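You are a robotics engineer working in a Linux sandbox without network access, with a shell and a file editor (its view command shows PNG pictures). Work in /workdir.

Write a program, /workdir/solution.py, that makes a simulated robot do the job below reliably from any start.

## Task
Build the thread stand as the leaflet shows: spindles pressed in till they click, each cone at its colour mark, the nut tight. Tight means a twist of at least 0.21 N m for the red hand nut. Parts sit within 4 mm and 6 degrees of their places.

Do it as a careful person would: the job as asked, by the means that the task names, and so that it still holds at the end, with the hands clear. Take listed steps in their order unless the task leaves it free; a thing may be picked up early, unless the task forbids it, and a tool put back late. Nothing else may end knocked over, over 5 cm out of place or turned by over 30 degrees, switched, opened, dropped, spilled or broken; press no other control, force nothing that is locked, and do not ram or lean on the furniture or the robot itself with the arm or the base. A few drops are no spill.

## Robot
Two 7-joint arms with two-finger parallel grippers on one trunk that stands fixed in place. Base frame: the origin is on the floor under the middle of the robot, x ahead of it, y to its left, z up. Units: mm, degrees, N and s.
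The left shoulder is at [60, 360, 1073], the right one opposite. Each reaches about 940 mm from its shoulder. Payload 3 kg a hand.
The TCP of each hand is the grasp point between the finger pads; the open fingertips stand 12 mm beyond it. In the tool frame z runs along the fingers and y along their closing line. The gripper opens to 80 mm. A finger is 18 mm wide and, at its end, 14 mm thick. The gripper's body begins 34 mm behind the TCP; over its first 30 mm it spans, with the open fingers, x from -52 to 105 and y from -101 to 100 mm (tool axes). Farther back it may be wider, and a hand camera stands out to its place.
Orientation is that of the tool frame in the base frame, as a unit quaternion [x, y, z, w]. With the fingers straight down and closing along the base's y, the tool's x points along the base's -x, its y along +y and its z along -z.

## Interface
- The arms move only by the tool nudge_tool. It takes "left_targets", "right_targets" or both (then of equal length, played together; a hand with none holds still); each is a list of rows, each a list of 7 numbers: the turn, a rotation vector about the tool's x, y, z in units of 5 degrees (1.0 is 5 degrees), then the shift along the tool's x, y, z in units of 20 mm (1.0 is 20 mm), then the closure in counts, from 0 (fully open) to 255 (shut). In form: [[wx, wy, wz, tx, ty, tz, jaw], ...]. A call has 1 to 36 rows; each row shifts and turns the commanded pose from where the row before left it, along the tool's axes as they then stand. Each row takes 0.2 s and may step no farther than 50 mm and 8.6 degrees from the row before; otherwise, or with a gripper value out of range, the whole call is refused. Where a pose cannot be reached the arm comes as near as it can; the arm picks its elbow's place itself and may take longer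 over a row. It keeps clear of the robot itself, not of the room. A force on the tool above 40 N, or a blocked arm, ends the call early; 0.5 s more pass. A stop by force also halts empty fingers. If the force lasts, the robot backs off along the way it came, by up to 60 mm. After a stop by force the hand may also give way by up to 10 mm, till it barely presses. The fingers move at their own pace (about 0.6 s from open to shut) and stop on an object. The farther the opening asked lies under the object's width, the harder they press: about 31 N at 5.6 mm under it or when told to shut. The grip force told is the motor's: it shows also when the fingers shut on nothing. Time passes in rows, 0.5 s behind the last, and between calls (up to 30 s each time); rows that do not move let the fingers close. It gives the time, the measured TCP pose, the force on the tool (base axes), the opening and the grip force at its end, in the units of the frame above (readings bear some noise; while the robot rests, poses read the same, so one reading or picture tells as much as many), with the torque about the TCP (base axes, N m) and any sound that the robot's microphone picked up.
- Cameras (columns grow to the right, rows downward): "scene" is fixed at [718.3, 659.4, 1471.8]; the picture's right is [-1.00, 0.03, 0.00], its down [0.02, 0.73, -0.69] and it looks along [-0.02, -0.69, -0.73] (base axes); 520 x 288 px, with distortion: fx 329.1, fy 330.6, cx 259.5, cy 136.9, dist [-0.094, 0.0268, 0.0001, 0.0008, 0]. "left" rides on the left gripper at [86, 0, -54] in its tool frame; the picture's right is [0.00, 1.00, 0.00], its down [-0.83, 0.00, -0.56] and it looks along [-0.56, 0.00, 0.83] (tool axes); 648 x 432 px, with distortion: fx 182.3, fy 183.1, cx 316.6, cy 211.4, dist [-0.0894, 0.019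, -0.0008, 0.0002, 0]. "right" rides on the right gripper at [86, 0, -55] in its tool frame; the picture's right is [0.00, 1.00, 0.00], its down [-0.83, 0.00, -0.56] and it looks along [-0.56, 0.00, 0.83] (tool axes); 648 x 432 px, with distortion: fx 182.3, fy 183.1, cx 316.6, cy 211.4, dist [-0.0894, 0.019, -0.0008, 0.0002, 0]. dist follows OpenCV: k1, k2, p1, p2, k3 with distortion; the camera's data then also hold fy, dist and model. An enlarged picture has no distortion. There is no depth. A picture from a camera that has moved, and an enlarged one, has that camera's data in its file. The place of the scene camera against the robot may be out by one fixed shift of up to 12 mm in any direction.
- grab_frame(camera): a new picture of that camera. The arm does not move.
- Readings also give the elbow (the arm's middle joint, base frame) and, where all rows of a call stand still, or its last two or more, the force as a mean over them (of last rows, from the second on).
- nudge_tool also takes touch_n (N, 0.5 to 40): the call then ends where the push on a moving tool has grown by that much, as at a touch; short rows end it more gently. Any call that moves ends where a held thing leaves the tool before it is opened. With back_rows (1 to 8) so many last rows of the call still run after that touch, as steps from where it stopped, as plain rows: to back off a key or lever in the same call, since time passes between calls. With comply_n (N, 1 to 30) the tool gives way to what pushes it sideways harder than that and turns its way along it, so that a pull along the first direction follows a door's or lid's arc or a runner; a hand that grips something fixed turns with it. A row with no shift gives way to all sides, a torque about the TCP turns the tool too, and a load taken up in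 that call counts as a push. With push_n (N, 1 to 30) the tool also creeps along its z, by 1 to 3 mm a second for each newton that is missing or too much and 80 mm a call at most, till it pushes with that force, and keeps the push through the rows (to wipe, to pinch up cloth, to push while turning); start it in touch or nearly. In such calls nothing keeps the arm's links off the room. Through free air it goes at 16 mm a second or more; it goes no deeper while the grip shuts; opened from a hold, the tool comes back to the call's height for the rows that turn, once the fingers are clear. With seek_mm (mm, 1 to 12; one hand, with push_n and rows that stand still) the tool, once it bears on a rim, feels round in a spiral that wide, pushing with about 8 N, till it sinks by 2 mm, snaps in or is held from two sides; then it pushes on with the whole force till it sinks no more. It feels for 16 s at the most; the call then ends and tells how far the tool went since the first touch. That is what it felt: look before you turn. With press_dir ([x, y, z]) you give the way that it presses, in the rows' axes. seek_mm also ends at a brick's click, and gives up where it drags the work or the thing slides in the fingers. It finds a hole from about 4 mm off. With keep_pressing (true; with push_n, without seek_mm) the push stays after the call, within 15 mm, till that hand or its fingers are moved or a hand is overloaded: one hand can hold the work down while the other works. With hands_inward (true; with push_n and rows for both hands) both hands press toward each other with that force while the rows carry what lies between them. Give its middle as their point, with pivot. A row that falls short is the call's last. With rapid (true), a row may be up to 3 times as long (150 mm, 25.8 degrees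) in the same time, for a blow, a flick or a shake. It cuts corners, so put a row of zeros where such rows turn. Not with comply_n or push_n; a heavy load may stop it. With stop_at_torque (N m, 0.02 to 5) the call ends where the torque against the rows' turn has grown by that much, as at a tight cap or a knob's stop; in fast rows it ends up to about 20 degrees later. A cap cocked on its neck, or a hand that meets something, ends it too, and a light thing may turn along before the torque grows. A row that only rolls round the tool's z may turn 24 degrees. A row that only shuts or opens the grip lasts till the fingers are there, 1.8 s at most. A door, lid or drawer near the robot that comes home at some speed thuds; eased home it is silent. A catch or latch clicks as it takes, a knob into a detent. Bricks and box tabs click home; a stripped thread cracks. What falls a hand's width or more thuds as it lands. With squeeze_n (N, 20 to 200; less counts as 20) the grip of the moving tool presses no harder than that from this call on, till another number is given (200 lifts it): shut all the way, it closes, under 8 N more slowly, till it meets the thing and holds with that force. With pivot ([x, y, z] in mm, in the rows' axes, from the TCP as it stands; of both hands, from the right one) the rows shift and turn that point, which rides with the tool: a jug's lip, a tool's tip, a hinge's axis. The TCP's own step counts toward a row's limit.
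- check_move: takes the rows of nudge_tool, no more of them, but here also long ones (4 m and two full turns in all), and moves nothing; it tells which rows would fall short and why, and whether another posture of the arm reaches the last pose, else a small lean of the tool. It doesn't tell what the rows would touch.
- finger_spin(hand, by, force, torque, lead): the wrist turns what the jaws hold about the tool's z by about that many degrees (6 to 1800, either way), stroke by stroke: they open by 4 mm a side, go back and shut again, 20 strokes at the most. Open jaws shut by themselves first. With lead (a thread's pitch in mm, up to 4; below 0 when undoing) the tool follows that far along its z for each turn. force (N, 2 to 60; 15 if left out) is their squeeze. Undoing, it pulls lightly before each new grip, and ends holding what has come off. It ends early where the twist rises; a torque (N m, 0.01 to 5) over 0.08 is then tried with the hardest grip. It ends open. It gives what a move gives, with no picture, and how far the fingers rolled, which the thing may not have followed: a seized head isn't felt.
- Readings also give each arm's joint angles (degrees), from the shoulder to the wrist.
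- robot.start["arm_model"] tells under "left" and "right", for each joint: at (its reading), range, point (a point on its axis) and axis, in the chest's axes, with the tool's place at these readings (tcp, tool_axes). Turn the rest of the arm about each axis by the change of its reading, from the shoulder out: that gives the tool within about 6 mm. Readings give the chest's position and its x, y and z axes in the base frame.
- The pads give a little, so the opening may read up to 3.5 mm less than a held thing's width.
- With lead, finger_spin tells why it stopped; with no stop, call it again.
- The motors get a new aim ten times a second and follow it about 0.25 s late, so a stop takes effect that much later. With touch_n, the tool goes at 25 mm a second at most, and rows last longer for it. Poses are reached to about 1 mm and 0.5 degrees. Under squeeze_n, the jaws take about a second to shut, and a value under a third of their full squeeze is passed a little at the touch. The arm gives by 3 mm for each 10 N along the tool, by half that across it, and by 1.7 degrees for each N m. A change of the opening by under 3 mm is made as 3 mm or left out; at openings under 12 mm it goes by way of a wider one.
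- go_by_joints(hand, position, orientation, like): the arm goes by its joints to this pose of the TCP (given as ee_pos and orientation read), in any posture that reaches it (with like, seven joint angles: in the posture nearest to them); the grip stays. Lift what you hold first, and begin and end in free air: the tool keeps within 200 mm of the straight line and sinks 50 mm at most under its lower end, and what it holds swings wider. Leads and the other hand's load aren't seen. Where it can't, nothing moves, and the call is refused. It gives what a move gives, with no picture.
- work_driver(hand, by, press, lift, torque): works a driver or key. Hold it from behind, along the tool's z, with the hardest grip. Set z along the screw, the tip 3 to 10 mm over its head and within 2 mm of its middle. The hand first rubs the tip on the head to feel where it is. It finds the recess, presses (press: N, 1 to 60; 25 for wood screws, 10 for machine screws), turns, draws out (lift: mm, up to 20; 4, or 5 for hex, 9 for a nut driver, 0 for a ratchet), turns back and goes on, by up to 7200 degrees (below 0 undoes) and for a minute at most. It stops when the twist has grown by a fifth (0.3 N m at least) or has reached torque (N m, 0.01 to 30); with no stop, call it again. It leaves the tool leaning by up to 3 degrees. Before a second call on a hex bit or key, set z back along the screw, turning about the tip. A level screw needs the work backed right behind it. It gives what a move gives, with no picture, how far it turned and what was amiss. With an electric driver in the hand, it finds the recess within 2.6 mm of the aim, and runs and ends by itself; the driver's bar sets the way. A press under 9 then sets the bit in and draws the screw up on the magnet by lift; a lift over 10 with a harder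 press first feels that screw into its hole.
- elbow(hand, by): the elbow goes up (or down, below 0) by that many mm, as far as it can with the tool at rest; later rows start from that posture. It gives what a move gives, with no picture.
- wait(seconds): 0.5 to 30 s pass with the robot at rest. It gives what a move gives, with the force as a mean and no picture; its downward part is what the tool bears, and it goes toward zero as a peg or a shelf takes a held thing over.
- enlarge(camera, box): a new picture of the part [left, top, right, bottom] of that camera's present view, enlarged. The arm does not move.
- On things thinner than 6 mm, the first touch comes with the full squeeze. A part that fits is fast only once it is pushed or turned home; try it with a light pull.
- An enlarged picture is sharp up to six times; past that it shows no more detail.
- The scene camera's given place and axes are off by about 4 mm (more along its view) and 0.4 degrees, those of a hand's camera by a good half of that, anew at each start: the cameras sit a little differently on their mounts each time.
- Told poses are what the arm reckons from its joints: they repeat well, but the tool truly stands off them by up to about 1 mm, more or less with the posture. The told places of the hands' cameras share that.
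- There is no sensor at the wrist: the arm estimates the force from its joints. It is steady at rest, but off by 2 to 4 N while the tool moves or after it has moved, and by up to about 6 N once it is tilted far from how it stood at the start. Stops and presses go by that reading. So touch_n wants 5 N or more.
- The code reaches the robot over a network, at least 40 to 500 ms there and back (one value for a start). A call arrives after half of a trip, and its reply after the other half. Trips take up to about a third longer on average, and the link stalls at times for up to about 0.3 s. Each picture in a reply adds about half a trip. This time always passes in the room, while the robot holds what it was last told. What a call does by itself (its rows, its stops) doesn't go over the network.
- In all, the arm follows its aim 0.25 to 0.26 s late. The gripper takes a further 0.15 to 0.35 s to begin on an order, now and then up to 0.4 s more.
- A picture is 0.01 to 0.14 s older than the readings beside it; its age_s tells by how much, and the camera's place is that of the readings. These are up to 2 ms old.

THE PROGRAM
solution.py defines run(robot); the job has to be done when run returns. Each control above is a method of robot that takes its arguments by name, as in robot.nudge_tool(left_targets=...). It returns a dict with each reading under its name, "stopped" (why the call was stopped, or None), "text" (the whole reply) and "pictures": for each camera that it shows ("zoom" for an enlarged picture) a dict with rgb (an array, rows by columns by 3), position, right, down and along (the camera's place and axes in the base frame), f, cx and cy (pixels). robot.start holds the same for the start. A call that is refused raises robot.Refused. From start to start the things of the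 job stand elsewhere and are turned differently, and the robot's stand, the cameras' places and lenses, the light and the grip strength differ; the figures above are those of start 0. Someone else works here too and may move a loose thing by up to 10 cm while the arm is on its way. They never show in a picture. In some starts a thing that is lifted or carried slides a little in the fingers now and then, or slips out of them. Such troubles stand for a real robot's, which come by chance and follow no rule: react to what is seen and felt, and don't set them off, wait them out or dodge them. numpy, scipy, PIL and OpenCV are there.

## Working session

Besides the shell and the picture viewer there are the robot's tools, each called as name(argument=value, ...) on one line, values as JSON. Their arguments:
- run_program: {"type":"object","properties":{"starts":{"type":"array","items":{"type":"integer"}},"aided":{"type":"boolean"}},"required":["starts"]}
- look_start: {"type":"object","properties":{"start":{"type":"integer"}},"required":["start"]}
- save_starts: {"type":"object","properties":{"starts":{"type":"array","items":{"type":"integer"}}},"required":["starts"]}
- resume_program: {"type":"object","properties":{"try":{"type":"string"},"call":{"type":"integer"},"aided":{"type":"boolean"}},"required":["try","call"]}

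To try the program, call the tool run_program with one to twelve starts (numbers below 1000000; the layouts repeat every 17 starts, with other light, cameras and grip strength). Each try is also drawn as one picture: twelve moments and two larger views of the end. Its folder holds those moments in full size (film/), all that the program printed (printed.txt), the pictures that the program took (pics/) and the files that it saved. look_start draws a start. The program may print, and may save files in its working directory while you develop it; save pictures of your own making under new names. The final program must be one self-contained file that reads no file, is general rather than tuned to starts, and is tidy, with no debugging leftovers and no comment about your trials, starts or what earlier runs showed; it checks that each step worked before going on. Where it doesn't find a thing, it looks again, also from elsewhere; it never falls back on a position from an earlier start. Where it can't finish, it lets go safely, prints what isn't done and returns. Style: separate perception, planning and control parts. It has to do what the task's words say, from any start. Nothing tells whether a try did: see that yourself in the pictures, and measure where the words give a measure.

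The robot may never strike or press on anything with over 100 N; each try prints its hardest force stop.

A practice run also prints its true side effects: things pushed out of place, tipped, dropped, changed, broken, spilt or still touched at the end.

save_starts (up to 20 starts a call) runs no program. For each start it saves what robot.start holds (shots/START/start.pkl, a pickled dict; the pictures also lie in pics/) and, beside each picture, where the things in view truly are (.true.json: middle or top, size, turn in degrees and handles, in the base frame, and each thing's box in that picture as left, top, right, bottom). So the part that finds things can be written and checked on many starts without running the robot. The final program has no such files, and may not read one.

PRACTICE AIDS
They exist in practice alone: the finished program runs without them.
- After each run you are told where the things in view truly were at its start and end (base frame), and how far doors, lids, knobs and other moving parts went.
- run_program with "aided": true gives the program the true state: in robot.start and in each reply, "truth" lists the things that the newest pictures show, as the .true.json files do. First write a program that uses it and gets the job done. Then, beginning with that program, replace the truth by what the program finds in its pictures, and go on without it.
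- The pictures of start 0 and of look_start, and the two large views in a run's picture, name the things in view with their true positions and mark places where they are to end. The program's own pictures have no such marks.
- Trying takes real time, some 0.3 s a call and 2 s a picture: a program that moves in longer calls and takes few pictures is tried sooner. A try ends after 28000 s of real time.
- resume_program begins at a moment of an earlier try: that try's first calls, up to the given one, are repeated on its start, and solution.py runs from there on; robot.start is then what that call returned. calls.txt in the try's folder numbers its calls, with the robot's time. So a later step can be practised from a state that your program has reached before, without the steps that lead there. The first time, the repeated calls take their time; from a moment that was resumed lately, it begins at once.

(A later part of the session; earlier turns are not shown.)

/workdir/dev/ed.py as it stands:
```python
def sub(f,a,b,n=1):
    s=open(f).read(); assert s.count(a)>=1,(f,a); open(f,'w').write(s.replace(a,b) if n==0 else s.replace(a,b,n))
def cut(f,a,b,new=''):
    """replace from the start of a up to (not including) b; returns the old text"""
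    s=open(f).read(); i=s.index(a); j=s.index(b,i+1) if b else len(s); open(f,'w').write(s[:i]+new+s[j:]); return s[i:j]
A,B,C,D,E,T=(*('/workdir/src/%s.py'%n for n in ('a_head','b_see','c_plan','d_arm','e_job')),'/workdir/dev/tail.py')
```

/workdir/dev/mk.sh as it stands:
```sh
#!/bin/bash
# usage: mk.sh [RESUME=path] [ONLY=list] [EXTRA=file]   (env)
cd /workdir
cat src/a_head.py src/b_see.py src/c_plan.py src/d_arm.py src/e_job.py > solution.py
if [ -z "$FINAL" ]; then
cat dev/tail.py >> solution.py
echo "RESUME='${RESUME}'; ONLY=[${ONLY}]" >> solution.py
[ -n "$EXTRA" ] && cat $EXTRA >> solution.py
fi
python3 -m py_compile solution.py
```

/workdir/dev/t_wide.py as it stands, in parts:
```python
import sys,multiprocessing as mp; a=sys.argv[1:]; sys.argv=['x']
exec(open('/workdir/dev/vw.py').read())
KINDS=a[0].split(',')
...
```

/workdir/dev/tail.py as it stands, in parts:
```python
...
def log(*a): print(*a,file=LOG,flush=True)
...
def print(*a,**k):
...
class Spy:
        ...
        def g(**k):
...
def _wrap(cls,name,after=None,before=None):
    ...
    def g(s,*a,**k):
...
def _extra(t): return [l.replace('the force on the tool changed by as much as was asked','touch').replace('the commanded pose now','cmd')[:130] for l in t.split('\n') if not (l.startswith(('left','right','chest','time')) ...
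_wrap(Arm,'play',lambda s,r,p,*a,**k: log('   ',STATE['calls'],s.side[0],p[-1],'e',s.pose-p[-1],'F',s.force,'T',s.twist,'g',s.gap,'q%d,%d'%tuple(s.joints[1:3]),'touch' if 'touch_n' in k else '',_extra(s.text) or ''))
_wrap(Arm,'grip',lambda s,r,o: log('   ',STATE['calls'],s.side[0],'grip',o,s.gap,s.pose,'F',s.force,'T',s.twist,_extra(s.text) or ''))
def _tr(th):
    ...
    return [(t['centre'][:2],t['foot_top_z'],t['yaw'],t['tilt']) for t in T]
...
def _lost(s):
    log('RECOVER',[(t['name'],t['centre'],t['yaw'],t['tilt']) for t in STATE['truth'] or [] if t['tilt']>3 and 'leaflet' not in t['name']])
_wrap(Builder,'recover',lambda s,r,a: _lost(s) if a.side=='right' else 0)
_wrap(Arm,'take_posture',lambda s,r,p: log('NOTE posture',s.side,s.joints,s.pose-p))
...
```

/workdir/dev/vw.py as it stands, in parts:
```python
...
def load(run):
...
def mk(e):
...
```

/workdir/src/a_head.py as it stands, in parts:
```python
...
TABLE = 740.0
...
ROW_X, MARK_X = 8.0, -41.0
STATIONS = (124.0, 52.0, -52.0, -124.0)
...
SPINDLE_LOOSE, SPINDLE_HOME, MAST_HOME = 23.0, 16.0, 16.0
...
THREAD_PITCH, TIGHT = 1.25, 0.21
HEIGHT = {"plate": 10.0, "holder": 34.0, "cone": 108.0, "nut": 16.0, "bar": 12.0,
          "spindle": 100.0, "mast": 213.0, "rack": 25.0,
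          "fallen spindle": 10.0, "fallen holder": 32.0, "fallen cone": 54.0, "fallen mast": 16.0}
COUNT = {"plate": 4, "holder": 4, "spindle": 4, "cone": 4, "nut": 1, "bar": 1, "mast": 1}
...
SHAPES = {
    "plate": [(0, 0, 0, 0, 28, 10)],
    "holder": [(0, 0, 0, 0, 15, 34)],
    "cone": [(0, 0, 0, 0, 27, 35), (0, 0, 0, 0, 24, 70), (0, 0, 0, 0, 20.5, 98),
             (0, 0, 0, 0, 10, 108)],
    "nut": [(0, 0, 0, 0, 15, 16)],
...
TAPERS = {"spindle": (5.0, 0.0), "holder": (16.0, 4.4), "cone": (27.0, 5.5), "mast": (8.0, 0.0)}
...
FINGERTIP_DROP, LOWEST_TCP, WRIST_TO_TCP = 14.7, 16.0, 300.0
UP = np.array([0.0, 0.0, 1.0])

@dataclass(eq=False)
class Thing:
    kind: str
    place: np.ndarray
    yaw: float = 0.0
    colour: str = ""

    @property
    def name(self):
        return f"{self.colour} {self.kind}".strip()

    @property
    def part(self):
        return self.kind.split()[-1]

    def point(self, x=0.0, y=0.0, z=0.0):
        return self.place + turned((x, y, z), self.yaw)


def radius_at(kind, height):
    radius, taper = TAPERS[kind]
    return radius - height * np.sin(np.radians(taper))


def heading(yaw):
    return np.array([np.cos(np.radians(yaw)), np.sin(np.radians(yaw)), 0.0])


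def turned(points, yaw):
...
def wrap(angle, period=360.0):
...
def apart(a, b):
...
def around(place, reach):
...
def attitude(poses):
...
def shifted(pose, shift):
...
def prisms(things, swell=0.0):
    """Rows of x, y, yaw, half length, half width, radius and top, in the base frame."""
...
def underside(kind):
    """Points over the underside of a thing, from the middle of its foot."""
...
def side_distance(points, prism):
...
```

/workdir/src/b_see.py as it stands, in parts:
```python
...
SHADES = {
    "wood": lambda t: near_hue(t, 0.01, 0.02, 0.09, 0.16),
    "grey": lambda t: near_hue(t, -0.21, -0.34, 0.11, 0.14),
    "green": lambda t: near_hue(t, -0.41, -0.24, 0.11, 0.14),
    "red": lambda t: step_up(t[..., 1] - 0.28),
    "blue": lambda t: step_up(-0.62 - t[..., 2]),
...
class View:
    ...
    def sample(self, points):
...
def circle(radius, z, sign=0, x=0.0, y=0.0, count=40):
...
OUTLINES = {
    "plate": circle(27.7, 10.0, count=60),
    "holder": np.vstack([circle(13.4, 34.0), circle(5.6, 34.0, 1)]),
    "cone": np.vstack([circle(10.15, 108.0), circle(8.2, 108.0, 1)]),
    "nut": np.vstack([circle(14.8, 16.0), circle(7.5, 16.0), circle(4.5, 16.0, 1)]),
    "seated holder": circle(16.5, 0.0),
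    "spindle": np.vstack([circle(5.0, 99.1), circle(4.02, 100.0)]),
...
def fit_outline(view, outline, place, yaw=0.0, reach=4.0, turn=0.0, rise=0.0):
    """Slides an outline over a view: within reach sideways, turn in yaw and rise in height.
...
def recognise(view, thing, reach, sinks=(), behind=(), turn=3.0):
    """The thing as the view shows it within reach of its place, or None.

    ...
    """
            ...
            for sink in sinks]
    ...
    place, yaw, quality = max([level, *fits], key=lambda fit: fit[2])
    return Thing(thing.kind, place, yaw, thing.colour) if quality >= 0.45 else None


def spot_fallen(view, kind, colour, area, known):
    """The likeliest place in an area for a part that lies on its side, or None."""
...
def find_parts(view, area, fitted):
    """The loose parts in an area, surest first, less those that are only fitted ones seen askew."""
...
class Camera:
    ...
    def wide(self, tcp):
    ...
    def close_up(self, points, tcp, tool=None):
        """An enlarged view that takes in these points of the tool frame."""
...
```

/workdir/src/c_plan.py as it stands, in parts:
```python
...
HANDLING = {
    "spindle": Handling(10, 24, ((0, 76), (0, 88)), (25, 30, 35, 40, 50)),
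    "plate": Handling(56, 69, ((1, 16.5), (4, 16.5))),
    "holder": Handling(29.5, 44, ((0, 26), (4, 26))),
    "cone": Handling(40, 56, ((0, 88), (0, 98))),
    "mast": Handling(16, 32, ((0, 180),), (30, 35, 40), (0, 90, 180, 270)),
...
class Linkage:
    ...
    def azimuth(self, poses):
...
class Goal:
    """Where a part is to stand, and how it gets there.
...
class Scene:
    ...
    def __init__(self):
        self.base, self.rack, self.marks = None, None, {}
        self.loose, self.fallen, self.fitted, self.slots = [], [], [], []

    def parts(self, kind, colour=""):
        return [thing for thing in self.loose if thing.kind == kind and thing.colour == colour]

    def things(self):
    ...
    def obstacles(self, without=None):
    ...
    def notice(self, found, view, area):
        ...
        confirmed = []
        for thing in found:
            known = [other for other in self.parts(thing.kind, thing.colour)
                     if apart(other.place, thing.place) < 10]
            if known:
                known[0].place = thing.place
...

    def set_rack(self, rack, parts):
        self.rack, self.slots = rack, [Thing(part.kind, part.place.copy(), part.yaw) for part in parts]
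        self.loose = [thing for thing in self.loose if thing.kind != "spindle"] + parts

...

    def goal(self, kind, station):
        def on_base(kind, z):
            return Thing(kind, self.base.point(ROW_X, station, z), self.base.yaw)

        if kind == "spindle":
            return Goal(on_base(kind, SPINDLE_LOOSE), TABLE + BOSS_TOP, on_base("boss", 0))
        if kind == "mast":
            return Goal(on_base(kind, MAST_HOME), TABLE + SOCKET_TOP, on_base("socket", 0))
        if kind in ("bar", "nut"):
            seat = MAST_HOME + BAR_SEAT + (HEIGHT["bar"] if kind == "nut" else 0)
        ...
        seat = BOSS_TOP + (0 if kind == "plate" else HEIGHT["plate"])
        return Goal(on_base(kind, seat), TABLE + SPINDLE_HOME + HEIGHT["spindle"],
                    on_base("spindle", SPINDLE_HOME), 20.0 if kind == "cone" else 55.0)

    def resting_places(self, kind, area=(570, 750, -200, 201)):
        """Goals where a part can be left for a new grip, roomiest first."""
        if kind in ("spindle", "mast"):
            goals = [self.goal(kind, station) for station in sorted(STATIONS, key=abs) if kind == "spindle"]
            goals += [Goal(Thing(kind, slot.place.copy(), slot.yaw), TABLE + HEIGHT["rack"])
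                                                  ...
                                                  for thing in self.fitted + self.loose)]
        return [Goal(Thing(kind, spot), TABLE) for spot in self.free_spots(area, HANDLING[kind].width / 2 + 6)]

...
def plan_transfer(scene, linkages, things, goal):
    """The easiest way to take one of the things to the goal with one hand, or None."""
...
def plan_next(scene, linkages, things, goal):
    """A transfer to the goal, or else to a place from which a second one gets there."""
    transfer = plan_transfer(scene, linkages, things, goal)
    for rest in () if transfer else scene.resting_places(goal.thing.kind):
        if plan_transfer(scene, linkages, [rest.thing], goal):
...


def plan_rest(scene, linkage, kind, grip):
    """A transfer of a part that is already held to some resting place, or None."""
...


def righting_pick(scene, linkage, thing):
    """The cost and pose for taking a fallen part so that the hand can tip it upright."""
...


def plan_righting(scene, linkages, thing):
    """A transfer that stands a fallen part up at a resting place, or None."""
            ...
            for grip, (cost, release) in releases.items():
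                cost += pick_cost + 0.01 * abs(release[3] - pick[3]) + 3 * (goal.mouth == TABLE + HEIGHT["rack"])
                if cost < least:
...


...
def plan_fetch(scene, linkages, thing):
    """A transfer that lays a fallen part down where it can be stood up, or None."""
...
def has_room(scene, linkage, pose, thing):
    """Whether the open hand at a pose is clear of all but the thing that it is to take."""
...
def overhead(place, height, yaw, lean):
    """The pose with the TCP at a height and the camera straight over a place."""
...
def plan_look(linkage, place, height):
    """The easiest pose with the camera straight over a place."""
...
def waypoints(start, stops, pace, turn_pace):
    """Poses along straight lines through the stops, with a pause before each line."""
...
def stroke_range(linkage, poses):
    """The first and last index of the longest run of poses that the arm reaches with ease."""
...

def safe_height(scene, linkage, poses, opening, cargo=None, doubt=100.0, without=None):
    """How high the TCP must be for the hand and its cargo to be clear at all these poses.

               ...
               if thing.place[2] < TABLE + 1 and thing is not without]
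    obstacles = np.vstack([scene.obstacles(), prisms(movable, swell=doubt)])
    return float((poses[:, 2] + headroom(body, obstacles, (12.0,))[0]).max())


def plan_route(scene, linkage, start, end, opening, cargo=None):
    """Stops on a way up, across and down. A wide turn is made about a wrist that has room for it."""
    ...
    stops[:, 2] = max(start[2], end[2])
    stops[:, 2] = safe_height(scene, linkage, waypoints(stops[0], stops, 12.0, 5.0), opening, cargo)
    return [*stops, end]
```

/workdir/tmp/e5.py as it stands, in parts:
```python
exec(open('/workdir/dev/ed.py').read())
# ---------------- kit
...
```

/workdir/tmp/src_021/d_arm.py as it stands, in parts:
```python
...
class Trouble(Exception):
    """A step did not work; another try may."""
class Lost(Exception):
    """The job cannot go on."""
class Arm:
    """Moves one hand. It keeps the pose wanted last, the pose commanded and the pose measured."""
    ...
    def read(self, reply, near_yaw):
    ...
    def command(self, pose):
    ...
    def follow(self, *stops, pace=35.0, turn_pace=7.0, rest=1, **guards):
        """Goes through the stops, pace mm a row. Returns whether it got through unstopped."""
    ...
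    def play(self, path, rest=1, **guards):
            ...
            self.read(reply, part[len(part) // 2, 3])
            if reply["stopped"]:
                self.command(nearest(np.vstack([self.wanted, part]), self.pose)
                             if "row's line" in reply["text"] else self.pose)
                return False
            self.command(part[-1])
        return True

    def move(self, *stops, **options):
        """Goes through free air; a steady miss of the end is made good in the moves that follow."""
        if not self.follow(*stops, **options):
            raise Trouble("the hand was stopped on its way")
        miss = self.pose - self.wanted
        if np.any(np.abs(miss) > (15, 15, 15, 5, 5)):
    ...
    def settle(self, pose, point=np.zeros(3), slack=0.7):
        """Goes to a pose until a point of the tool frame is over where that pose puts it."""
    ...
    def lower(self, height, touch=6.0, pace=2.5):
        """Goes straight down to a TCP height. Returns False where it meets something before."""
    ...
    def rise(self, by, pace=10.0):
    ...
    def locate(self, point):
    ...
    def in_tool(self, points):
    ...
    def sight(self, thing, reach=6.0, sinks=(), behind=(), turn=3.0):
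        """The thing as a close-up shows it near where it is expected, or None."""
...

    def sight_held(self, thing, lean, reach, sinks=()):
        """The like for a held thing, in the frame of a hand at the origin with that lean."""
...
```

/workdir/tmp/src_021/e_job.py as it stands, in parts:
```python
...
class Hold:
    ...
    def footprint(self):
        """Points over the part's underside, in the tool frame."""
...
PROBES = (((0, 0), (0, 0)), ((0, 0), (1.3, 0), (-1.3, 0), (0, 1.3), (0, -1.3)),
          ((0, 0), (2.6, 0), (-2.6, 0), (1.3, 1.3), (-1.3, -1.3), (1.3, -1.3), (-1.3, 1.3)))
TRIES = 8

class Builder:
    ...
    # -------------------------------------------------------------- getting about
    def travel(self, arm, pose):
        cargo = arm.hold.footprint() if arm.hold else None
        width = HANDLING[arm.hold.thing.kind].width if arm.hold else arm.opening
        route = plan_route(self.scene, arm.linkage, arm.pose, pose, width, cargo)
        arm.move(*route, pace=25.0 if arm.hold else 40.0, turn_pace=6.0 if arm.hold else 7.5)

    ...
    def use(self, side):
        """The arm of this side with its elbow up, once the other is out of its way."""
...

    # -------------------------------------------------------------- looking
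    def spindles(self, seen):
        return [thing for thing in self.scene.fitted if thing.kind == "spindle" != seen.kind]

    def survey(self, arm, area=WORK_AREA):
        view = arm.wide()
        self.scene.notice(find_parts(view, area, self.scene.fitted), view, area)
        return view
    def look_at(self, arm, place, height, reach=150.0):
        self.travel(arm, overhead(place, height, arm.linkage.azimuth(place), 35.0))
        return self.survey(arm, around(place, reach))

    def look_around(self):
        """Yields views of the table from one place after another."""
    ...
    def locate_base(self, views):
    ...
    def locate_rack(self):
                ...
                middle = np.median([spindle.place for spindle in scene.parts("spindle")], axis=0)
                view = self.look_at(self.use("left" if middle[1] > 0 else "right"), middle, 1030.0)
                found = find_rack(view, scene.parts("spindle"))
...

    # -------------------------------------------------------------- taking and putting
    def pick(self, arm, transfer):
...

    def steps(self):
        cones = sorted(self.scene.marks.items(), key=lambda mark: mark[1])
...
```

```bash
cd /workdir && cat > tmp/e6.py <<'E'
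exec(open('/workdir/dev/ed.py').read())
cut(E,'@dataclass\nclass Hold','PARK =','''@dataclass
class Hold:
    """A part in the fingers, and the pose at which it was taken.

    Its foot is given in the tool frame; it is level at the hand's lean, and turned against its yaw.
    """
    thing: Thing
    origin: np.ndarray
    foot: np.ndarray
    lean: float
    turn: float = 0.0

    @property
    def in_sight(self):
        return self.lean < 60 and self.thing.kind in HANDLING

    def pose(self, place, yaw):
        pose = np.r_[place, yaw, self.lean]
        return shifted(pose, -attitude(pose).apply(self.foot))

    def cargo(self):
        """Points over the part's two ends, in the tool frame."""
        points = turned(underside(self.thing.kind), self.turn)
        points = np.vstack([points, points + HEIGHT[self.thing.kind] * UP])
        return self.foot + attitude((0, 0, 0, 0, self.lean)).inv().apply(points)


''')
sub(E,"TRIES = 8","TRIES = 12")
cut(E,'''        cargo = arm.hold.footprint() if''','''        arm.move(*route''','''        route = plan_route(self.scene, arm.linkage, arm.pose, pose, arm.gap, arm.hold and arm.hold.cargo())
''')
sub(E,'''    # -------------------------------------------------------------- looking
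    def spindles(self, seen):
        return [thing for thing in self.scene.fitted if thing.kind == "spindle" != seen.kind]

''','''    def nearer_arm(self, place):
        return self.use("left" if place[1] > 0 else "right")

    # -------------------------------------------------------------- looking
''')
sub(E,"self.travel(arm, overhead(place, height, arm.linkage.azimuth(place), 35.0))\n        return","self.travel(arm, plan_look(arm.linkage, place, height))\n        return")
sub(E,'''self.look_at(self.use("left" if middle[1] > 0 else "right"), middle, 1030.0)''','''self.look_at(self.nearer_arm(middle), middle, 1030.0)''')
s=open(E).read(); i=s.index('    # -------------------------------------------------------------- taking and putting')
s=s[:i]+'''    def sight_placed(self, arm, part):
        """Looks whether a part stands where it should, with the camera straight over it."""
        if part.kind == "holder":
            return arm.sight(Thing("seated holder", part.place))
        return arm.sight(part, sinks=(0, -7) if part.kind == "nut" else ())

    def examine(self, guess):
        """Looks closely at what may be a fallen part, and notes it if it is one."""
        scene, arm = self.scene, self.nearer_arm(guess.place)
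        view = self.look_at(arm, guess.place, TABLE + 135.0 + 0.3 * HEIGHT[guess.part])
        guess = spot_fallen(view, guess.part, guess.colour, around(guess.place, 150), scene.things())
        thing = guess and arm.sight_fallen(guess)
        scene.fallen += [thing] if thing else []
        return thing

    def search(self, kind, colour, first_views=()):
        """Looks for a part that has gone missing, upright or on its side."""
        scene = self.scene
        for view in itertools.chain(first_views, self.look_around()):
            if scene.lacks(kind, colour) and kind in TAPERS:
                guess = spot_fallen(view, kind, colour, around(view.origin, 330), scene.things())
                if guess:
                    self.examine(guess)
            if not scene.lacks(kind, colour):
                return

    # -------------------------------------------------------------- taking
    def pick(self, arm, transfer):
        thing, grip, yaw = transfer.thing, transfer.grip, transfer.pick[3]
        scene, handling = self.scene, HANDLING[thing.kind]
        arm.grip(handling.opening)
        hover = transfer.pick.copy()
        hover[2] = thing.place[2] + HEIGHT[thing.kind] + FINGERTIP_DROP + 14
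        hover[2] = safe_height(scene, arm.linkage, hover[None], arm.opening, without=thing)
        self.travel(arm, hover)
        self.survey(arm, around(thing.place, 170))
        seen = thing in scene.loose and (arm.sight(thing) or arm.sight(thing, sinks=(0, -12, -24)))
        if not seen:
            scene.loose = [other for other in scene.loose if other is not thing]
            raise Trouble(f"the {thing.name} is no longer where it was")
        if handling.faces:
            yaw += wrap(seen.yaw - yaw, 90)
        thing.place, thing.yaw = seen.place, seen.yaw
        pose = grip.pose(thing.place, yaw)
        if not has_room(scene, arm.linkage, pose, thing):
            raise Trouble(f"there is no longer room for the hand at the {thing.name}")
        self.take(arm, thing, pose)
        scene.loose.remove(thing)

    def descend(self, arm, pose, feel=0.0):
        """Goes down round a thing to a pose, or up to feel mm farther, till just off the table."""
        start = arm.wanted[2]
        arm.settle(np.r_[pose[:2], start, pose[3:]])
        arm.lower(pose[2] - feel, touch=8.0, pace=5.0)
        if arm.pose[2] > pose[2] + 2.5 + feel / 2:
            arm.rise(start - arm.pose[2])
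            raise Trouble("the hand met something on its way down")
        if feel:
            arm.rise(0.8)

    def close(self, arm, hold, least, most):
        """Shuts the fingers on a part whose width lies between least and most."""
        opening = arm.opening
        arm.grip(0.0)
        if not least < arm.gap < most:
            arm.grip(opening)
            arm.rise(30.0)
            raise Trouble(f"the fingers did not close on the {hold.thing.name}")
        arm.hold, arm.clicked = hold, False

    def take(self, arm, thing, pose):
        self.descend(arm, pose)
        hold = Hold(thing, pose, arm.in_tool(thing.place) * (1, 0, 1), arm.pose[4], thing.yaw - pose[3])
        self.close(arm, hold, HANDLING[thing.kind].width - 4.5, HANDLING[thing.kind].width + 4.5)

    def take_fallen(self, arm, transfer):
        thing, pose, part = transfer.thing, transfer.pick, transfer.goal.thing
        arm.grip(transfer.opening)
        hover = pose.copy()
        hover[2] = safe_height(self.scene, arm.linkage, pose[None], arm.opening, doubt=0.0)
        self.travel(arm, hover)
        self.scene.fallen.remove(thing)
        radius, taper = TAPERS[thing.part]
        self.descend(arm, pose, 4.0 if radius < 10 else 0.0)
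        if part.kind == thing.kind:
            middle = thing.place[2] * UP + pose[:3] * (1, 1, 0) + transfer.grip.behind * heading(pose[3])
            hold = Hold(part, pose, arm.in_tool(middle) * (1, 0, 1), arm.pose[4], part.yaw - transfer.release[3])
        else:
            foot = thing.point(-HEIGHT[thing.part] / 2, 0.0, radius)
            hold = Hold(part, pose, arm.in_tool(foot) * (1, 0, 1), arm.pose[4] + 90 + taper)
        self.close(arm, hold, 1.1 * radius, 2 * radius + 3)

    # -------------------------------------------------------------- putting
    def check_hold(self, arm, to_foot):
        """Measures anew where the part sits in the fingers."""
        hold = arm.hold
        kind, upright = hold.thing.kind, attitude((0, 0, 0, 0, hold.lean))
        expected = Thing(kind, upright.apply(hold.foot), hold.turn)
        sinks = (0, 12, 24) if HEIGHT[kind] > 50 else (3,)
        foot = (arm.sight_held(expected, hold.lean, 8.0, sinks) or expected).place
        if to_foot and f"{kind} foot" in OUTLINES:
            end = arm.sight_held(Thing(f"{kind} foot", foot), hold.lean, 6.0)
            if end:
                hold.lean -= np.degrees((end.place[0] - foot[0]) / HEIGHT[kind])
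                foot = end.place
        hold.foot = upright.inv().apply(foot)

    def aim(self, arm, transfer, closely):
        """Brings the part beside its goal, and measures both the goal and the hold from there."""
        goal, hold, yaw = transfer.goal, arm.hold, transfer.release[3]
        kind, place = goal.thing.kind, goal.thing.place
        aside = (-28, 28 * np.sign(heading(yaw)[1])) if kind == "bar" else (-SHAPES[kind][0][4] - 22, 0)
        aside = turned((*aside, 0), yaw) * bool(goal.guide and hold.in_sight)
        pose = hold.pose(np.r_[place[:2], goal.mouth + 14] + aside, yaw)
        pose[2] = safe_height(self.scene, arm.linkage, pose[None], arm.gap, hold.cargo(), 0.0)
        self.travel(arm, pose)
        if hold.in_sight:
            self.check_hold(arm, closely or kind == "mast")
            seen = arm.sight(goal.guide, 9.0) if goal.guide else goal.thing
            if not seen:
                raise Trouble(f"the place for the {kind} is not where it was")
            place[:2] = seen.place[:2]

    def put(self, arm, transfer):
        """Carries the held part to its goal and lowers it, feeling round where it does not go in."""
        goal, hold, yaw = transfer.goal, arm.hold, transfer.release[3]
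        part = goal.thing
        lowest = transfer.release[2] - transfer.grip.above
        enough = lowest + 12 if not goal.guide else goal.mouth - 2.5 if part.kind == "nut" else lowest + 3

        def pose(height, offset=(0.0, 0.0)):
            return hold.pose(np.r_[part.place[:2] + turned((*offset, 0), yaw)[:2], height], yaw)

        arm.rise(45.0 if hold.thing.place[2] > TABLE + 1 else 10.0, pace=6.0)
        for round_, offsets in enumerate(PROBES):
            self.aim(arm, transfer, round_ > 0)
            arm.move(pose(max(goal.mouth + 12, arm.locate(hold.foot)[2])), rest=0)
            for offset in offsets:
                arm.settle(pose(max(goal.mouth, lowest) + 5, offset), hold.foot)
                arm.lower(pose(lowest - 3 * (lowest < part.place[2] + 0.5))[2])
                if arm.locate(hold.foot)[2] < enough:
                    return
                arm.rise(goal.mouth + 5 - arm.locate(hold.foot)[2])
        raise Trouble(f"the {part.kind} does not go in")

    def let_go(self, arm, part, clear=TABLE):
        """Opens the fingers, rises over the height clear, and brings the camera over the part."""
        arm.hold = None
        arm.grip(HANDLING[part.part].opening + 10 * (part.kind != part.part))
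        height = max(clear, part.place[2] + HEIGHT[part.kind], arm.pose[2] - 20) + FINGERTIP_DROP + 14
        usual = 15 < arm.wanted[4] < 60
        stops = np.array([arm.wanted, overhead(part.place, height, *arm.wanted[3:]) if usual else arm.wanted])
        stops[:, 2] = height
        stops[:, 2] = safe_height(self.scene, arm.linkage, stops, arm.opening, extra=[part])
        arm.move(*stops, pace=14.0)
        if not usual:
            self.travel(arm, plan_look(arm.linkage, part.place, stops[0, 2] + 20), [part])

    def press_home(self, arm):
        """Pushes the held spindle down, a little harder each time, until it clicks."""
        start, pose = arm.pose, arm.wanted
        while not arm.clicked and arm.force[2] < 32 and pose[2] > start[2] - 40:
            pose = shifted(pose, np.r_[0.6 * (start - arm.pose)[:2], -3.0])
            arm.follow(pose, pace=1.5)
        arm.follow(np.r_[start[:2], arm.pose[2], arm.wanted[3:]], pace=4.0)
        if not arm.clicked:
            raise Trouble("the spindle did not click")

    def tighten(self, arm):
        """Turns the held nut down stroke by stroke, till the pads slip on it with twist to spare.

        The twist of slipping pads swings with the nut's twelve flats, so the strokes end at three angles.
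        """
        hold, axis = arm.hold, self.scene.goal("nut", 0.0).thing.place
        yaws = arm.pose[3] + np.arange(-100, 101, 5.0)
        first, last = stroke_range(arm.linkage, np.array([hold.pose(axis + 8 * UP, yaw) for yaw in yaws]))
        height, turns, twists = arm.locate(hold.foot)[2] - axis[2], 0.0, []
        arm.hold = None
        while turns < 9.5:
            end = yaws[first] + 10 * (len(twists) % 3)
            stroke = np.linspace(arm.wanted[3], end, int(abs(arm.wanted[3] - end) / 8) + 2)
            place = axis + (height - 2.5 * (turns < 1.4)) * UP
            arm.play(np.array([hold.pose(place, yaw) for yaw in stroke]), rest=1)
            loaded, turns = arm.twist, turns + (stroke[0] - arm.pose[3]) / 360
            arm.grip(HANDLING["nut"].opening)
            twists.append(loaded - arm.twist)
            if len(twists) > 80 or turns > 4.5 and sorted(twists[-6:])[-2] > 1.3 * TIGHT:
                break
            height = 3.5 if turns < 1.4 else 1.0
            arm.move(hold.pose(axis + height * UP, yaws[last]), turn_pace=8.4, rest=0)
            arm.grip(0.0)
        print(np.round(twists, 2).tolist())
        return max(twists[-9:])

    def straighten(self, arm, grip, nut):
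        """Turns mast and bar back within the play of the socket, which tightening has taken up."""
        axis, bar = self.scene.goal("nut", 0.0).thing.place, self.scene.goal("bar", 0.0).thing
        for _ in range(3):
            bar.place[:2] = nut.place[:2]
            seen = arm.sight(bar, 4.0, behind=[nut], turn=9.0)
            skew = wrap(seen.yaw - bar.yaw, 180) if seen else 0.0
            if abs(skew) < 1.5 and apart(nut.place, axis) < 2.5:
                return
            nut.place[2] = axis[2]
            pose = grip.pose(nut.place, arm.linkage.azimuth(axis))
            self.take(arm, nut, pose)
            hold, arm.hold, nut.place = arm.hold, None, axis.copy()
            arm.follow(hold.pose(axis, pose[3] - np.clip(skew, -5, 5)), pace=1.0, turn_pace=1.0, rest=3)
            self.let_go(arm, nut)
            nut = self.sight_placed(arm, nut) or nut

    def finish(self, arm, transfer, final):
        """Makes the part fast where that is called for, lets it go and checks that it is in its place."""
        part = transfer.goal.thing
        if final and part.kind == "spindle":
            self.press_home(arm)
            part.place[2] = TABLE + SPINDLE_HOME
        twist = self.tighten(arm) if final and part.kind == "nut" else None
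        self.let_go(arm, part, transfer.goal.mouth)
        seen = self.sight_placed(arm, part)
        if not seen:
            raise Trouble(f"the {part.name} is not where it was put")
        if twist is not None:
            if twist < TIGHT or seen.place[2] > part.place[2] + 4:
                raise Trouble("the nut is not tight yet")
            self.straighten(arm, transfer.grip, seen)
        (self.scene.fitted if final else self.scene.loose).append(part)

    # -------------------------------------------------------------- the steps
    def rescue(self, thing):
        """Stands a fallen part up, or lays it where that can be done. Returns whether a hand could."""
        scene = self.scene
        scene.fallen.remove(thing)
        thing = self.examine(thing)
        if not thing:
            raise Trouble("the fallen part is no longer where it was")
        transfer = plan_righting(scene, self.linkages, thing) or plan_fetch(scene, self.linkages, thing)
        if not transfer:
            return False
        arm, part = self.use(transfer.grip.side), transfer.goal.thing
        part.colour = thing.colour
        self.take_fallen(arm, transfer)
        self.put(arm, transfer)
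        if part.kind == thing.kind:
            self.let_go(arm, part)
            scene.fallen.append(part)
        else:
            self.finish(arm, transfer, False)
        return True

    def attempt(self, goal):
        """Moves one part, to its goal or on the way there."""
        scene, kind, colour = self.scene, goal.thing.kind, goal.thing.colour
        if not scene.parts(kind, colour) + scene.parts(f"fallen {kind}", colour):
            self.search(kind, colour)
        if any(self.rescue(thing) for thing in scene.parts(f"fallen {kind}", colour)):
            return
        things = scene.parts(kind, colour)
        there = [thing for thing in things if apart(thing.place, goal.thing.place) < 10]
        transfer = plan_next(scene, self.linkages, there or things, goal)
        if not transfer:
            raise Trouble(f"no {goal.thing.name} is to be had")
        arm = self.use(transfer.grip.side)
        transfer.goal.thing.colour = colour
        self.pick(arm, transfer)
        self.underway = transfer.goal is goal
        if not (there and self.underway):
            self.put(arm, transfer)
        self.finish(arm, transfer, self.underway)

    def put_back(self, arm):
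        hold = arm.hold
        pose = hold.origin.copy()
        pose[2] = safe_height(self.scene, arm.linkage, pose[None], arm.gap, hold.cargo(), 0.0)
        self.travel(arm, pose)
        arm.lower(hold.origin[2] - 2)
        self.let_go(arm, hold.thing)

    def recover(self, goal):
        """Frees the hands after a mishap, and finds out where the part and the base are now."""
        scene, part = self.scene, goal.thing
        for arm in [arm for arm in self.arms.values() if arm.hold or arm.opening == 0]:
            hold, kept = arm.hold, arm.hold and arm.gap > 4
            if kept:
                self.put_back(arm)
            arm.hold = None
            arm.grip(max(arm.opening, arm.gap + 14))
            if hold and (kept or part.kind == "mast") and hold.in_sight:
                scene.loose.append(hold.thing)
            self.look_at(arm, arm.pose[:3], max(arm.pose[2], 980.0), 300.0)
            self.last_view = arm.wide()
        if self.underway:
            arm = self.nearer_arm(part.place)
            self.locate_base([self.look_at(arm, scene.base.place, 1030.0)])
            self.travel(arm, plan_look(arm.linkage, part.place, max(goal.mouth, TABLE + 150) + 30))
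            seen = self.sight_placed(arm, part)
            if seen:
                scene.loose = [thing for thing in scene.loose if thing.kind != "mast" or part.kind != "mast"]
                (scene.loose if part.kind in ("spindle", "nut") else scene.fitted).append(part)
            self.underway = False
        if scene.lacks(part.kind, part.colour):
            self.search(part.kind, part.colour, filter(None, [self.last_view]))
        self.last_view = None

    def fit(self, kind, station=0.0, colour=""):
        scene, troubled = self.scene, False
        count, self.underway, self.last_view = len(scene.fitted), False, None
        for _ in range(TRIES):
            try:
                if troubled:
                    self.recover(scene.goal(kind, station, colour))
                troubled = False
                if len(scene.fitted) == count:
                    self.attempt(scene.goal(kind, station, colour))
                if len(scene.fitted) > count:
                    return
            except Trouble as trouble:
                print(f"Trying again: {trouble}.")
                troubled = True
        raise Lost(f"the {colour} {kind} could not be fitted")

'''+s[s.index('    def steps(self):'):]
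open(E,'w').write(s)
sub(E,'''    def travel(self, arm, pose):
        route = plan_route(self.scene, arm.linkage, arm.pose, pose, arm.gap, arm.hold and arm.hold.cargo())''','''    def travel(self, arm, pose, extra=()):
        cargo = arm.hold and arm.hold.cargo()
        route = plan_route(self.scene, arm.linkage, arm.pose, pose, arm.gap, cargo, extra)''')
sub(E,'''find_parts(view, area, self.scene.fitted), view, area)''','''find_parts(view, area, self.scene.fitted), view, area)''')
# planning
cut(C,'def plan_rest(','def righting_pick(')
sub(C,"cargo=None, doubt=100.0, without=None):","cargo=None, doubt=100.0, without=None, extra=()):")
sub(C,"np.vstack([scene.obstacles(), prisms(movable, swell=doubt)])","np.vstack([scene.obstacles(), prisms(extra), prisms(movable, swell=doubt)])")
sub(C,"def plan_route(scene, linkage, start, end, opening, cargo=None):","def plan_route(scene, linkage, start, end, opening, cargo, extra):")
sub(C,"    stops[:, 2] = safe_height(scene, linkage, waypoints(stops[0], stops, 12.0, 5.0), opening, cargo)","    poses = waypoints(stops[0], stops, 12.0, 5.0)\n    stops[:, 2] = safe_height(scene, linkage, poses, opening, cargo, extra=extra)")
sub(C,"self.loose, self.fallen, self.fitted, self.slots = [], [], [], []","self.loose, self.fallen, self.fitted = [], [], []")
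sub(C,'''return [thing for thing in self.loose if thing.kind == kind and thing.colour == colour]
''','''return [thing for thing in self.loose + self.fallen if (thing.kind, thing.colour) == (kind, colour)]

    def lacks(self, kind, colour):
        known = sum((thing.part, thing.colour) == (kind, colour) for thing in self.things())
        return known < (1 if colour else COUNT[kind])
''')
sub(C,'''        self.rack, self.slots = rack, [Thing(part.kind, part.place.copy(), part.yaw) for part in parts]
''','''        self.rack = rack
''')
sub(C,'''        for thing in found:
            known =''','''        for thing in found:
            if thing.kind == "spindle" and self.rack and side_distance(thing.place, prisms([self.rack])[0]) > 0:
                continue
            known =''')
cut(C,'''        if kind in ("spindle", "mast"):
            goals =''','''        return [Goal(Thing(kind, spot)''','''        if kind == "spindle":
            goals = [self.goal(kind, station) for station in sorted(STATIONS, key=abs)]
            return [goal for goal in goals if all(apart(goal.thing.place, thing.place) > 10
                                                  for thing in self.fitted + self.loose)]
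''')
sub(C," + 3 * (goal.mouth == TABLE + HEIGHT[\"rack\"])","")
sub(C,'''    def goal(self, kind, station):
        def on_base(kind, z):
            return Thing(kind, self.base.point(ROW_X, station, z), self.base.yaw)
''','''    def goal(self, kind, station, colour=""):
        def on_base(kind, z, colour=""):
            return Thing(kind, self.base.point(ROW_X, station, z), self.base.yaw, colour)
''')
sub(C,"return Goal(on_base(kind, seat), TABLE + SPINDLE_HOME","return Goal(on_base(kind, seat, colour), TABLE + SPINDLE_HOME")
sub(C,'''    transfer = plan_transfer(scene, linkages, things, goal)
    for rest in () if transfer else''','''    transfer = things and plan_transfer(scene, linkages, things, goal)
    for rest in () if transfer or not things else''')
sub(B,'''    return Thing(thing.kind, place, yaw, thing.colour) if quality >= 0.45 else None
''','''    if thing.colour:
        thread = view.sample(circle(14.0, 98.0)[:, :3] + place)
        quality *= SHADES[thing.colour.replace("white", "light")](thread).mean() > 0.25
    return Thing(thing.kind, place, yaw, thing.colour) if quality >= 0.45 else None
''')
sub(D,'''            if reply["stopped"]:
''','''            if reply["stopped"]:
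''')
sub(D,'''                return False
            self.command(part[-1])
        return True
''','''            else:
                self.command(part[-1])
            if self.hold and self.gap < 4:
                raise Trouble(f"the {self.hold.thing.name} slipped out of the fingers")
            if reply["stopped"]:
                return False
        return True
''')
sub(D,'''    def sight_held(''','''    def sight_fallen(self, guess):
        reach = HEIGHT[guess.part] / 2 + 12
        points = guess.place + turned([(x, y, 0) for x in (-reach, reach) for y in (-30, 30)], guess.yaw)
        return recognise_fallen(self.camera.close_up(self.in_tool(points), self.pose[:3]), guess)

    def sight_held(''')
# harness
sub(T,"_wrap(Builder,'recover',lambda s,r,a: _lost(s) if a.side=='right' else 0)","""_wrap(Builder,'recover',lambda s,r,a: _lost(s))
_wrap(Builder,'take_fallen',before=lambda s,arm,t: log('NOTE take',t.thing.name,t.grip,t.pick,'->',t.goal.thing.kind,t.release,round(t.opening)))
_wrap(Builder,'put_back',before=lambda s,arm: log('NOTE put back'))
_rf=recognise_fallen
def recognise_fallen(view,g):
    STATE['qs']=[]; r=_rf(view,g); VIEWS[-1]['guess']=dict(g.__dict__)
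    log('NOTE fallen',len(VIEWS)-1,g.name,(r or g).place,round((r or g).yaw),'q %.2f'%max(x[2] for x in STATE['qs']),bool(r),[(t['centre'],t['yaw'],t['tilt']) for t in STATE['truth'] or [] if t['tilt']>20 and g.part in t['name']]); return r
SAB={}
_play=Arm.play
def _sab(s,path,rest=1,**k):
    if s.hold and s.hold.in_sight and SAB.get(s.hold.thing.kind) and len(path)>9 and np.ptp(path[:,:2],axis=0).max()>60:
        SAB[s.hold.thing.kind]-=1; rng=np.random.default_rng(int(s.pose[0]*10)); n=rng.integers(4,len(path)-2)
        _play(s,path[:n],0); h,s.hold=s.hold,None; s.follow(s.wanted+(0,0,0,0,-25),rest=0); s.grip(s.gap+25); s.grip(0.0); s.hold=h; log('NOTE sabotage',s.pose); raise Trouble('dropped')
    return _play(s,path,rest,**k)
Arm.play=_sab""")
sub(T,"_wrap(Arm,'play',lambda s,r,p,*a,**k: log(","def _pl(f):\n    def g(s,p,*a,**k):\n        try: return f(s,p,*a,**k)\n        finally: _plog(s,0,p,*a,**k)\n    return g\nArm.play=_pl(Arm.play)\n_plog=(lambda s,r,p,*a,**k: log(")
E
python3 tmp/e6.py && dev/mk.sh && cat > tmp/q.py <<'E'
import sys; sys.argv=['x']
exec(open('/workdir/dev/vw.py').read())
import collections
Q=collections.defaultdict(list)
for run in ('021_start0','021_start4','021_start9','021_start10','021_start12','021_start13'):
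    for i,e in enumerate(load(run)):
        t=e.get('thing')
        if t and t['kind']=='cone' and t['colour']:
            v=mk(e); t=v.thing; p=fit_outline(v,OUTLINES['cone'],t.place,0,6.)[0]
            Q[t.colour].append(SHADES[t.colour.replace("white", "light")](v.sample(circle(14.0, 98.0)[:, :3] + p)).mean())
        if t and t['kind']=='holder' and t['place'][2]>770 and e['rise']:
            v=mk(e); Q['seated'].append(fit_outline(v,OUTLINES['seated holder'],v.thing.place,0,6.)[2])
        if t and t['kind']=='plate' and t['place'][2]>770:
            v=mk(e); Q['bare plate'].append(fit_outline(v,OUTLINES['seated holder'],v.thing.place+10*UP,0,6.)[2])
        if t and t['kind']=='spindle' and 750<t['place'][2]<770 and e['rise']:
            v=mk(e); Q['bare boss'].append(fit_outline(v,OUTLINES['plate'],v.thing.place*(1,1,0)+772*UP,0,6.)[2])
for k,v in Q.items(): print(k,len(v),np.percentile(v,[0,50,100]))
E
python3 tmp/q.py
```

```text
Traceback (most recent call last):
  File "/workdir/tmp/q.py", line 11, in <module>
    if t and t['kind']=='holder' and t['place'][2]>770 and e['rise']:
             ~^^^^^^^^
TypeError: 'Thing' object is not subscriptable
```

```bash
cd /workdir && ls && wc -l src/*.py dev/*.py && cat src/a_head.py
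```

```text
__pycache__
dev
pics
runs
shots
solution.py
src
start0
tmp
   146 src/a_head.py
   438 src/b_see.py
   458 src/c_plan.py
   135 src/d_arm.py
   460 src/e_job.py
    44 dev/cal.py
    29 dev/chroma.py
    18 dev/dg.py
    19 dev/e1.py
    15 dev/e2.py
     6 dev/ed.py
    57 dev/fing.py
    25 dev/geo.py
    32 dev/lib0.py
    32 dev/lib1.py
    59 dev/lib2.py
    12 dev/mont.py
    19 dev/survey.py
    13 dev/sv.py
    37 dev/t_plan.py
    14 dev/t_q.py
    22 dev/t_survey.py
    25 dev/t_wide.py
   124 dev/tail.py
    30 dev/vw.py
     8 dev/x_nut.py
    15 dev/x_nut2.py
    16 dev/x_nut3.py
    16 dev/x_nut4.py
  2324 total
"""Builds the thread stand: spindles, plates, holders, cones, mast, guide bar and hand nut.

The hands lean outward, camera on the far side, which gives them the reach for the stand.
A hand's pose is the array (x, y, z, yaw, lean); a thing's place is the middle of its foot.
"""
import copy
import itertools
import re
from dataclasses import dataclass

import cv2
import numpy as np
from scipy.spatial.transform import Rotation

# ------------------------------------------------------------------ the kit (mm)
TABLE = 740.0
WORK_AREA = (510.0, 1010.0, -560.0, 520.0)
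BASE_TOP, BOSS_TOP, SOCKET_TOP = 12.0, 32.0, 44.0
ROW_X, MARK_X = 8.0, -41.0
STATIONS = (124.0, 52.0, -52.0, -124.0)
COLOURS = ("red", "white", "blue", "yellow")
RACK_FLOOR, RACK_PITCH = 5.0, 45.0
SPINDLE_LOOSE, SPINDLE_HOME, MAST_HOME = 23.0, 16.0, 16.0
MAST_SHOULDER, MAST_TENON, BAR_SEAT = 189.0, 200.0, 190.0
THREAD_PITCH, TIGHT = 1.25, 0.21
HEIGHT = {"plate": 10.0, "holder": 34.0, "cone": 108.0, "nut": 16.0, "bar": 12.0,
          "spindle": 100.0, "mast": 213.0, "rack": 25.0,
          "fallen spindle": 10.0, "fallen holder": 32.0, "fallen cone": 54.0, "fallen mast": 16.0}
COUNT = {"plate": 4, "holder": 4, "spindle": 4, "cone": 4, "nut": 1, "bar": 1, "mast": 1}

# Things are stacks of upright rounded prisms: x, y, half length, half width, radius, top.
SHAPES = {
    "plate": [(0, 0, 0, 0, 28, 10)],
    "holder": [(0, 0, 0, 0, 15, 34)],
    "cone": [(0, 0, 0, 0, 27, 35), (0, 0, 0, 0, 24, 70), (0, 0, 0, 0, 20.5, 98),
             (0, 0, 0, 0, 10, 108)],
    "nut": [(0, 0, 0, 0, 15, 16)],
    "bar": [(0, 0, 11, 140, 0, 13)],
    "spindle": [(0, 0, 0, 0, 5, 100)],
    "mast": [(0, 0, 8, 8, 0, MAST_SHOULDER), (0, 0, 5.5, 5.5, 0, MAST_TENON), (0, 0, 0, 0, 4, 213)],
    "rack": [(0, 0, 31, 115, 0, HEIGHT["rack"])],
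    "base": [(0, 0, 55, 160, 0, BASE_TOP), (ROW_X, 0, 13.5, 13.5, 0, SOCKET_TOP),
             *((ROW_X, y, 0, 0, 12, BOSS_TOP) for y in STATIONS)],
    "fallen spindle": [(0, 0, 50, 5, 0, 10)],
    "fallen holder": [(0, 0, 17, 16, 0, 32)],
    "fallen cone": [(-36, 0, 18, 27, 0, 53), (0, 0, 18, 23.5, 0, 47), (36, 0, 18, 20, 0, 40)],
    "fallen mast": [(0, 0, 107, 8, 0, 16)],
}

# Parts that can fall over: the radius at the foot, and the degrees by which the side tapers.
# A fallen part's place is under its middle, and its yaw points from its foot to its top.
TAPERS = {"spindle": (5.0, 0.0), "holder": (16.0, 4.4), "cone": (27.0, 5.5), "mast": (8.0, 0.0)}

# ------------------------------------------------------------------ the hand (tool frame, mm)
CAMERA_PLACE = np.array([85.5, 0.0, -54.3])
CAMERA_AXES = np.array([[0.0, 1.0, 0.0], [-0.8269, 0.0, -0.5624], [-0.5624, 0.0, 0.8269]])
FINGERTIP_DROP, LOWEST_TCP, WRIST_TO_TCP = 14.7, 16.0, 300.0
UP = np.array([0.0, 0.0, 1.0])


@dataclass(eq=False)
class Thing:
    kind: str
    place: np.ndarray
    yaw: float = 0.0
    colour: str = ""

    @property
    def name(self):
        return f"{self.colour} {self.kind}".strip()

    @property
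    def part(self):
        return self.kind.split()[-1]

    def point(self, x=0.0, y=0.0, z=0.0):
        return self.place + turned((x, y, z), self.yaw)


def radius_at(kind, height):
    radius, taper = TAPERS[kind]
    return radius - height * np.sin(np.radians(taper))


def heading(yaw):
    return np.array([np.cos(np.radians(yaw)), np.sin(np.radians(yaw)), 0.0])


def turned(points, yaw):
    return Rotation.from_euler("z", yaw, degrees=True).apply(points)


def bearing(vector):
    return np.degrees(np.arctan2(vector[..., 1], vector[..., 0]))


def wrap(angle, period=360.0):
    return (angle + period / 2) % period - period / 2


def apart(a, b):
    return float(np.hypot(a[0] - b[0], a[1] - b[1]))


def around(place, reach):
    return (max(place[0] - reach, WORK_AREA[0]), min(place[0] + reach, WORK_AREA[1]),
            max(place[1] - reach, WORK_AREA[2]), min(place[1] + reach, WORK_AREA[3]))


def within(place, area):
    return area[0] < place[0] < area[1] and area[2] < place[1] < area[3]


def attitude(poses):
    yaw, lean = np.asarray(poses)[..., 3], np.asarray(poses)[..., 4]
    return Rotation.from_euler("ZYX", np.stack([yaw, -lean, 180 + 0 * yaw], -1), degrees=True)


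def shifted(pose, shift):
    return pose + np.r_[shift, 0.0, 0.0]


def prisms(things, swell=0.0):
    """Rows of x, y, yaw, half length, half width, radius and top, in the base frame."""
    return np.array([(*thing.point(x, y)[:2], thing.yaw, length, width, radius + swell,
                      thing.place[2] + top)
                     for thing in things
                     for x, y, length, width, radius, top in SHAPES[thing.kind]]).reshape(-1, 7)


def underside(kind):
    """Points over the underside of a thing, from the middle of its foot."""
    def span(middle, half):
        return middle + np.linspace(-half, half, int(half / 7) + 2)

    return np.array([point for x, y, length, width, radius, _ in SHAPES[kind]
                     for point in itertools.product(span(x, length + radius), span(y, width + radius), [0.0])])


def side_distance(points, prism):
    x, y, yaw, length, width, radius, _ = prism
    offset = points[..., :2] - (x, y)
    along, across = (np.abs(offset @ heading(yaw + turn)[:2]) for turn in (0, 90))
    return np.hypot(np.maximum(along - length, 0), np.maximum(across - width, 0)) - radius
```

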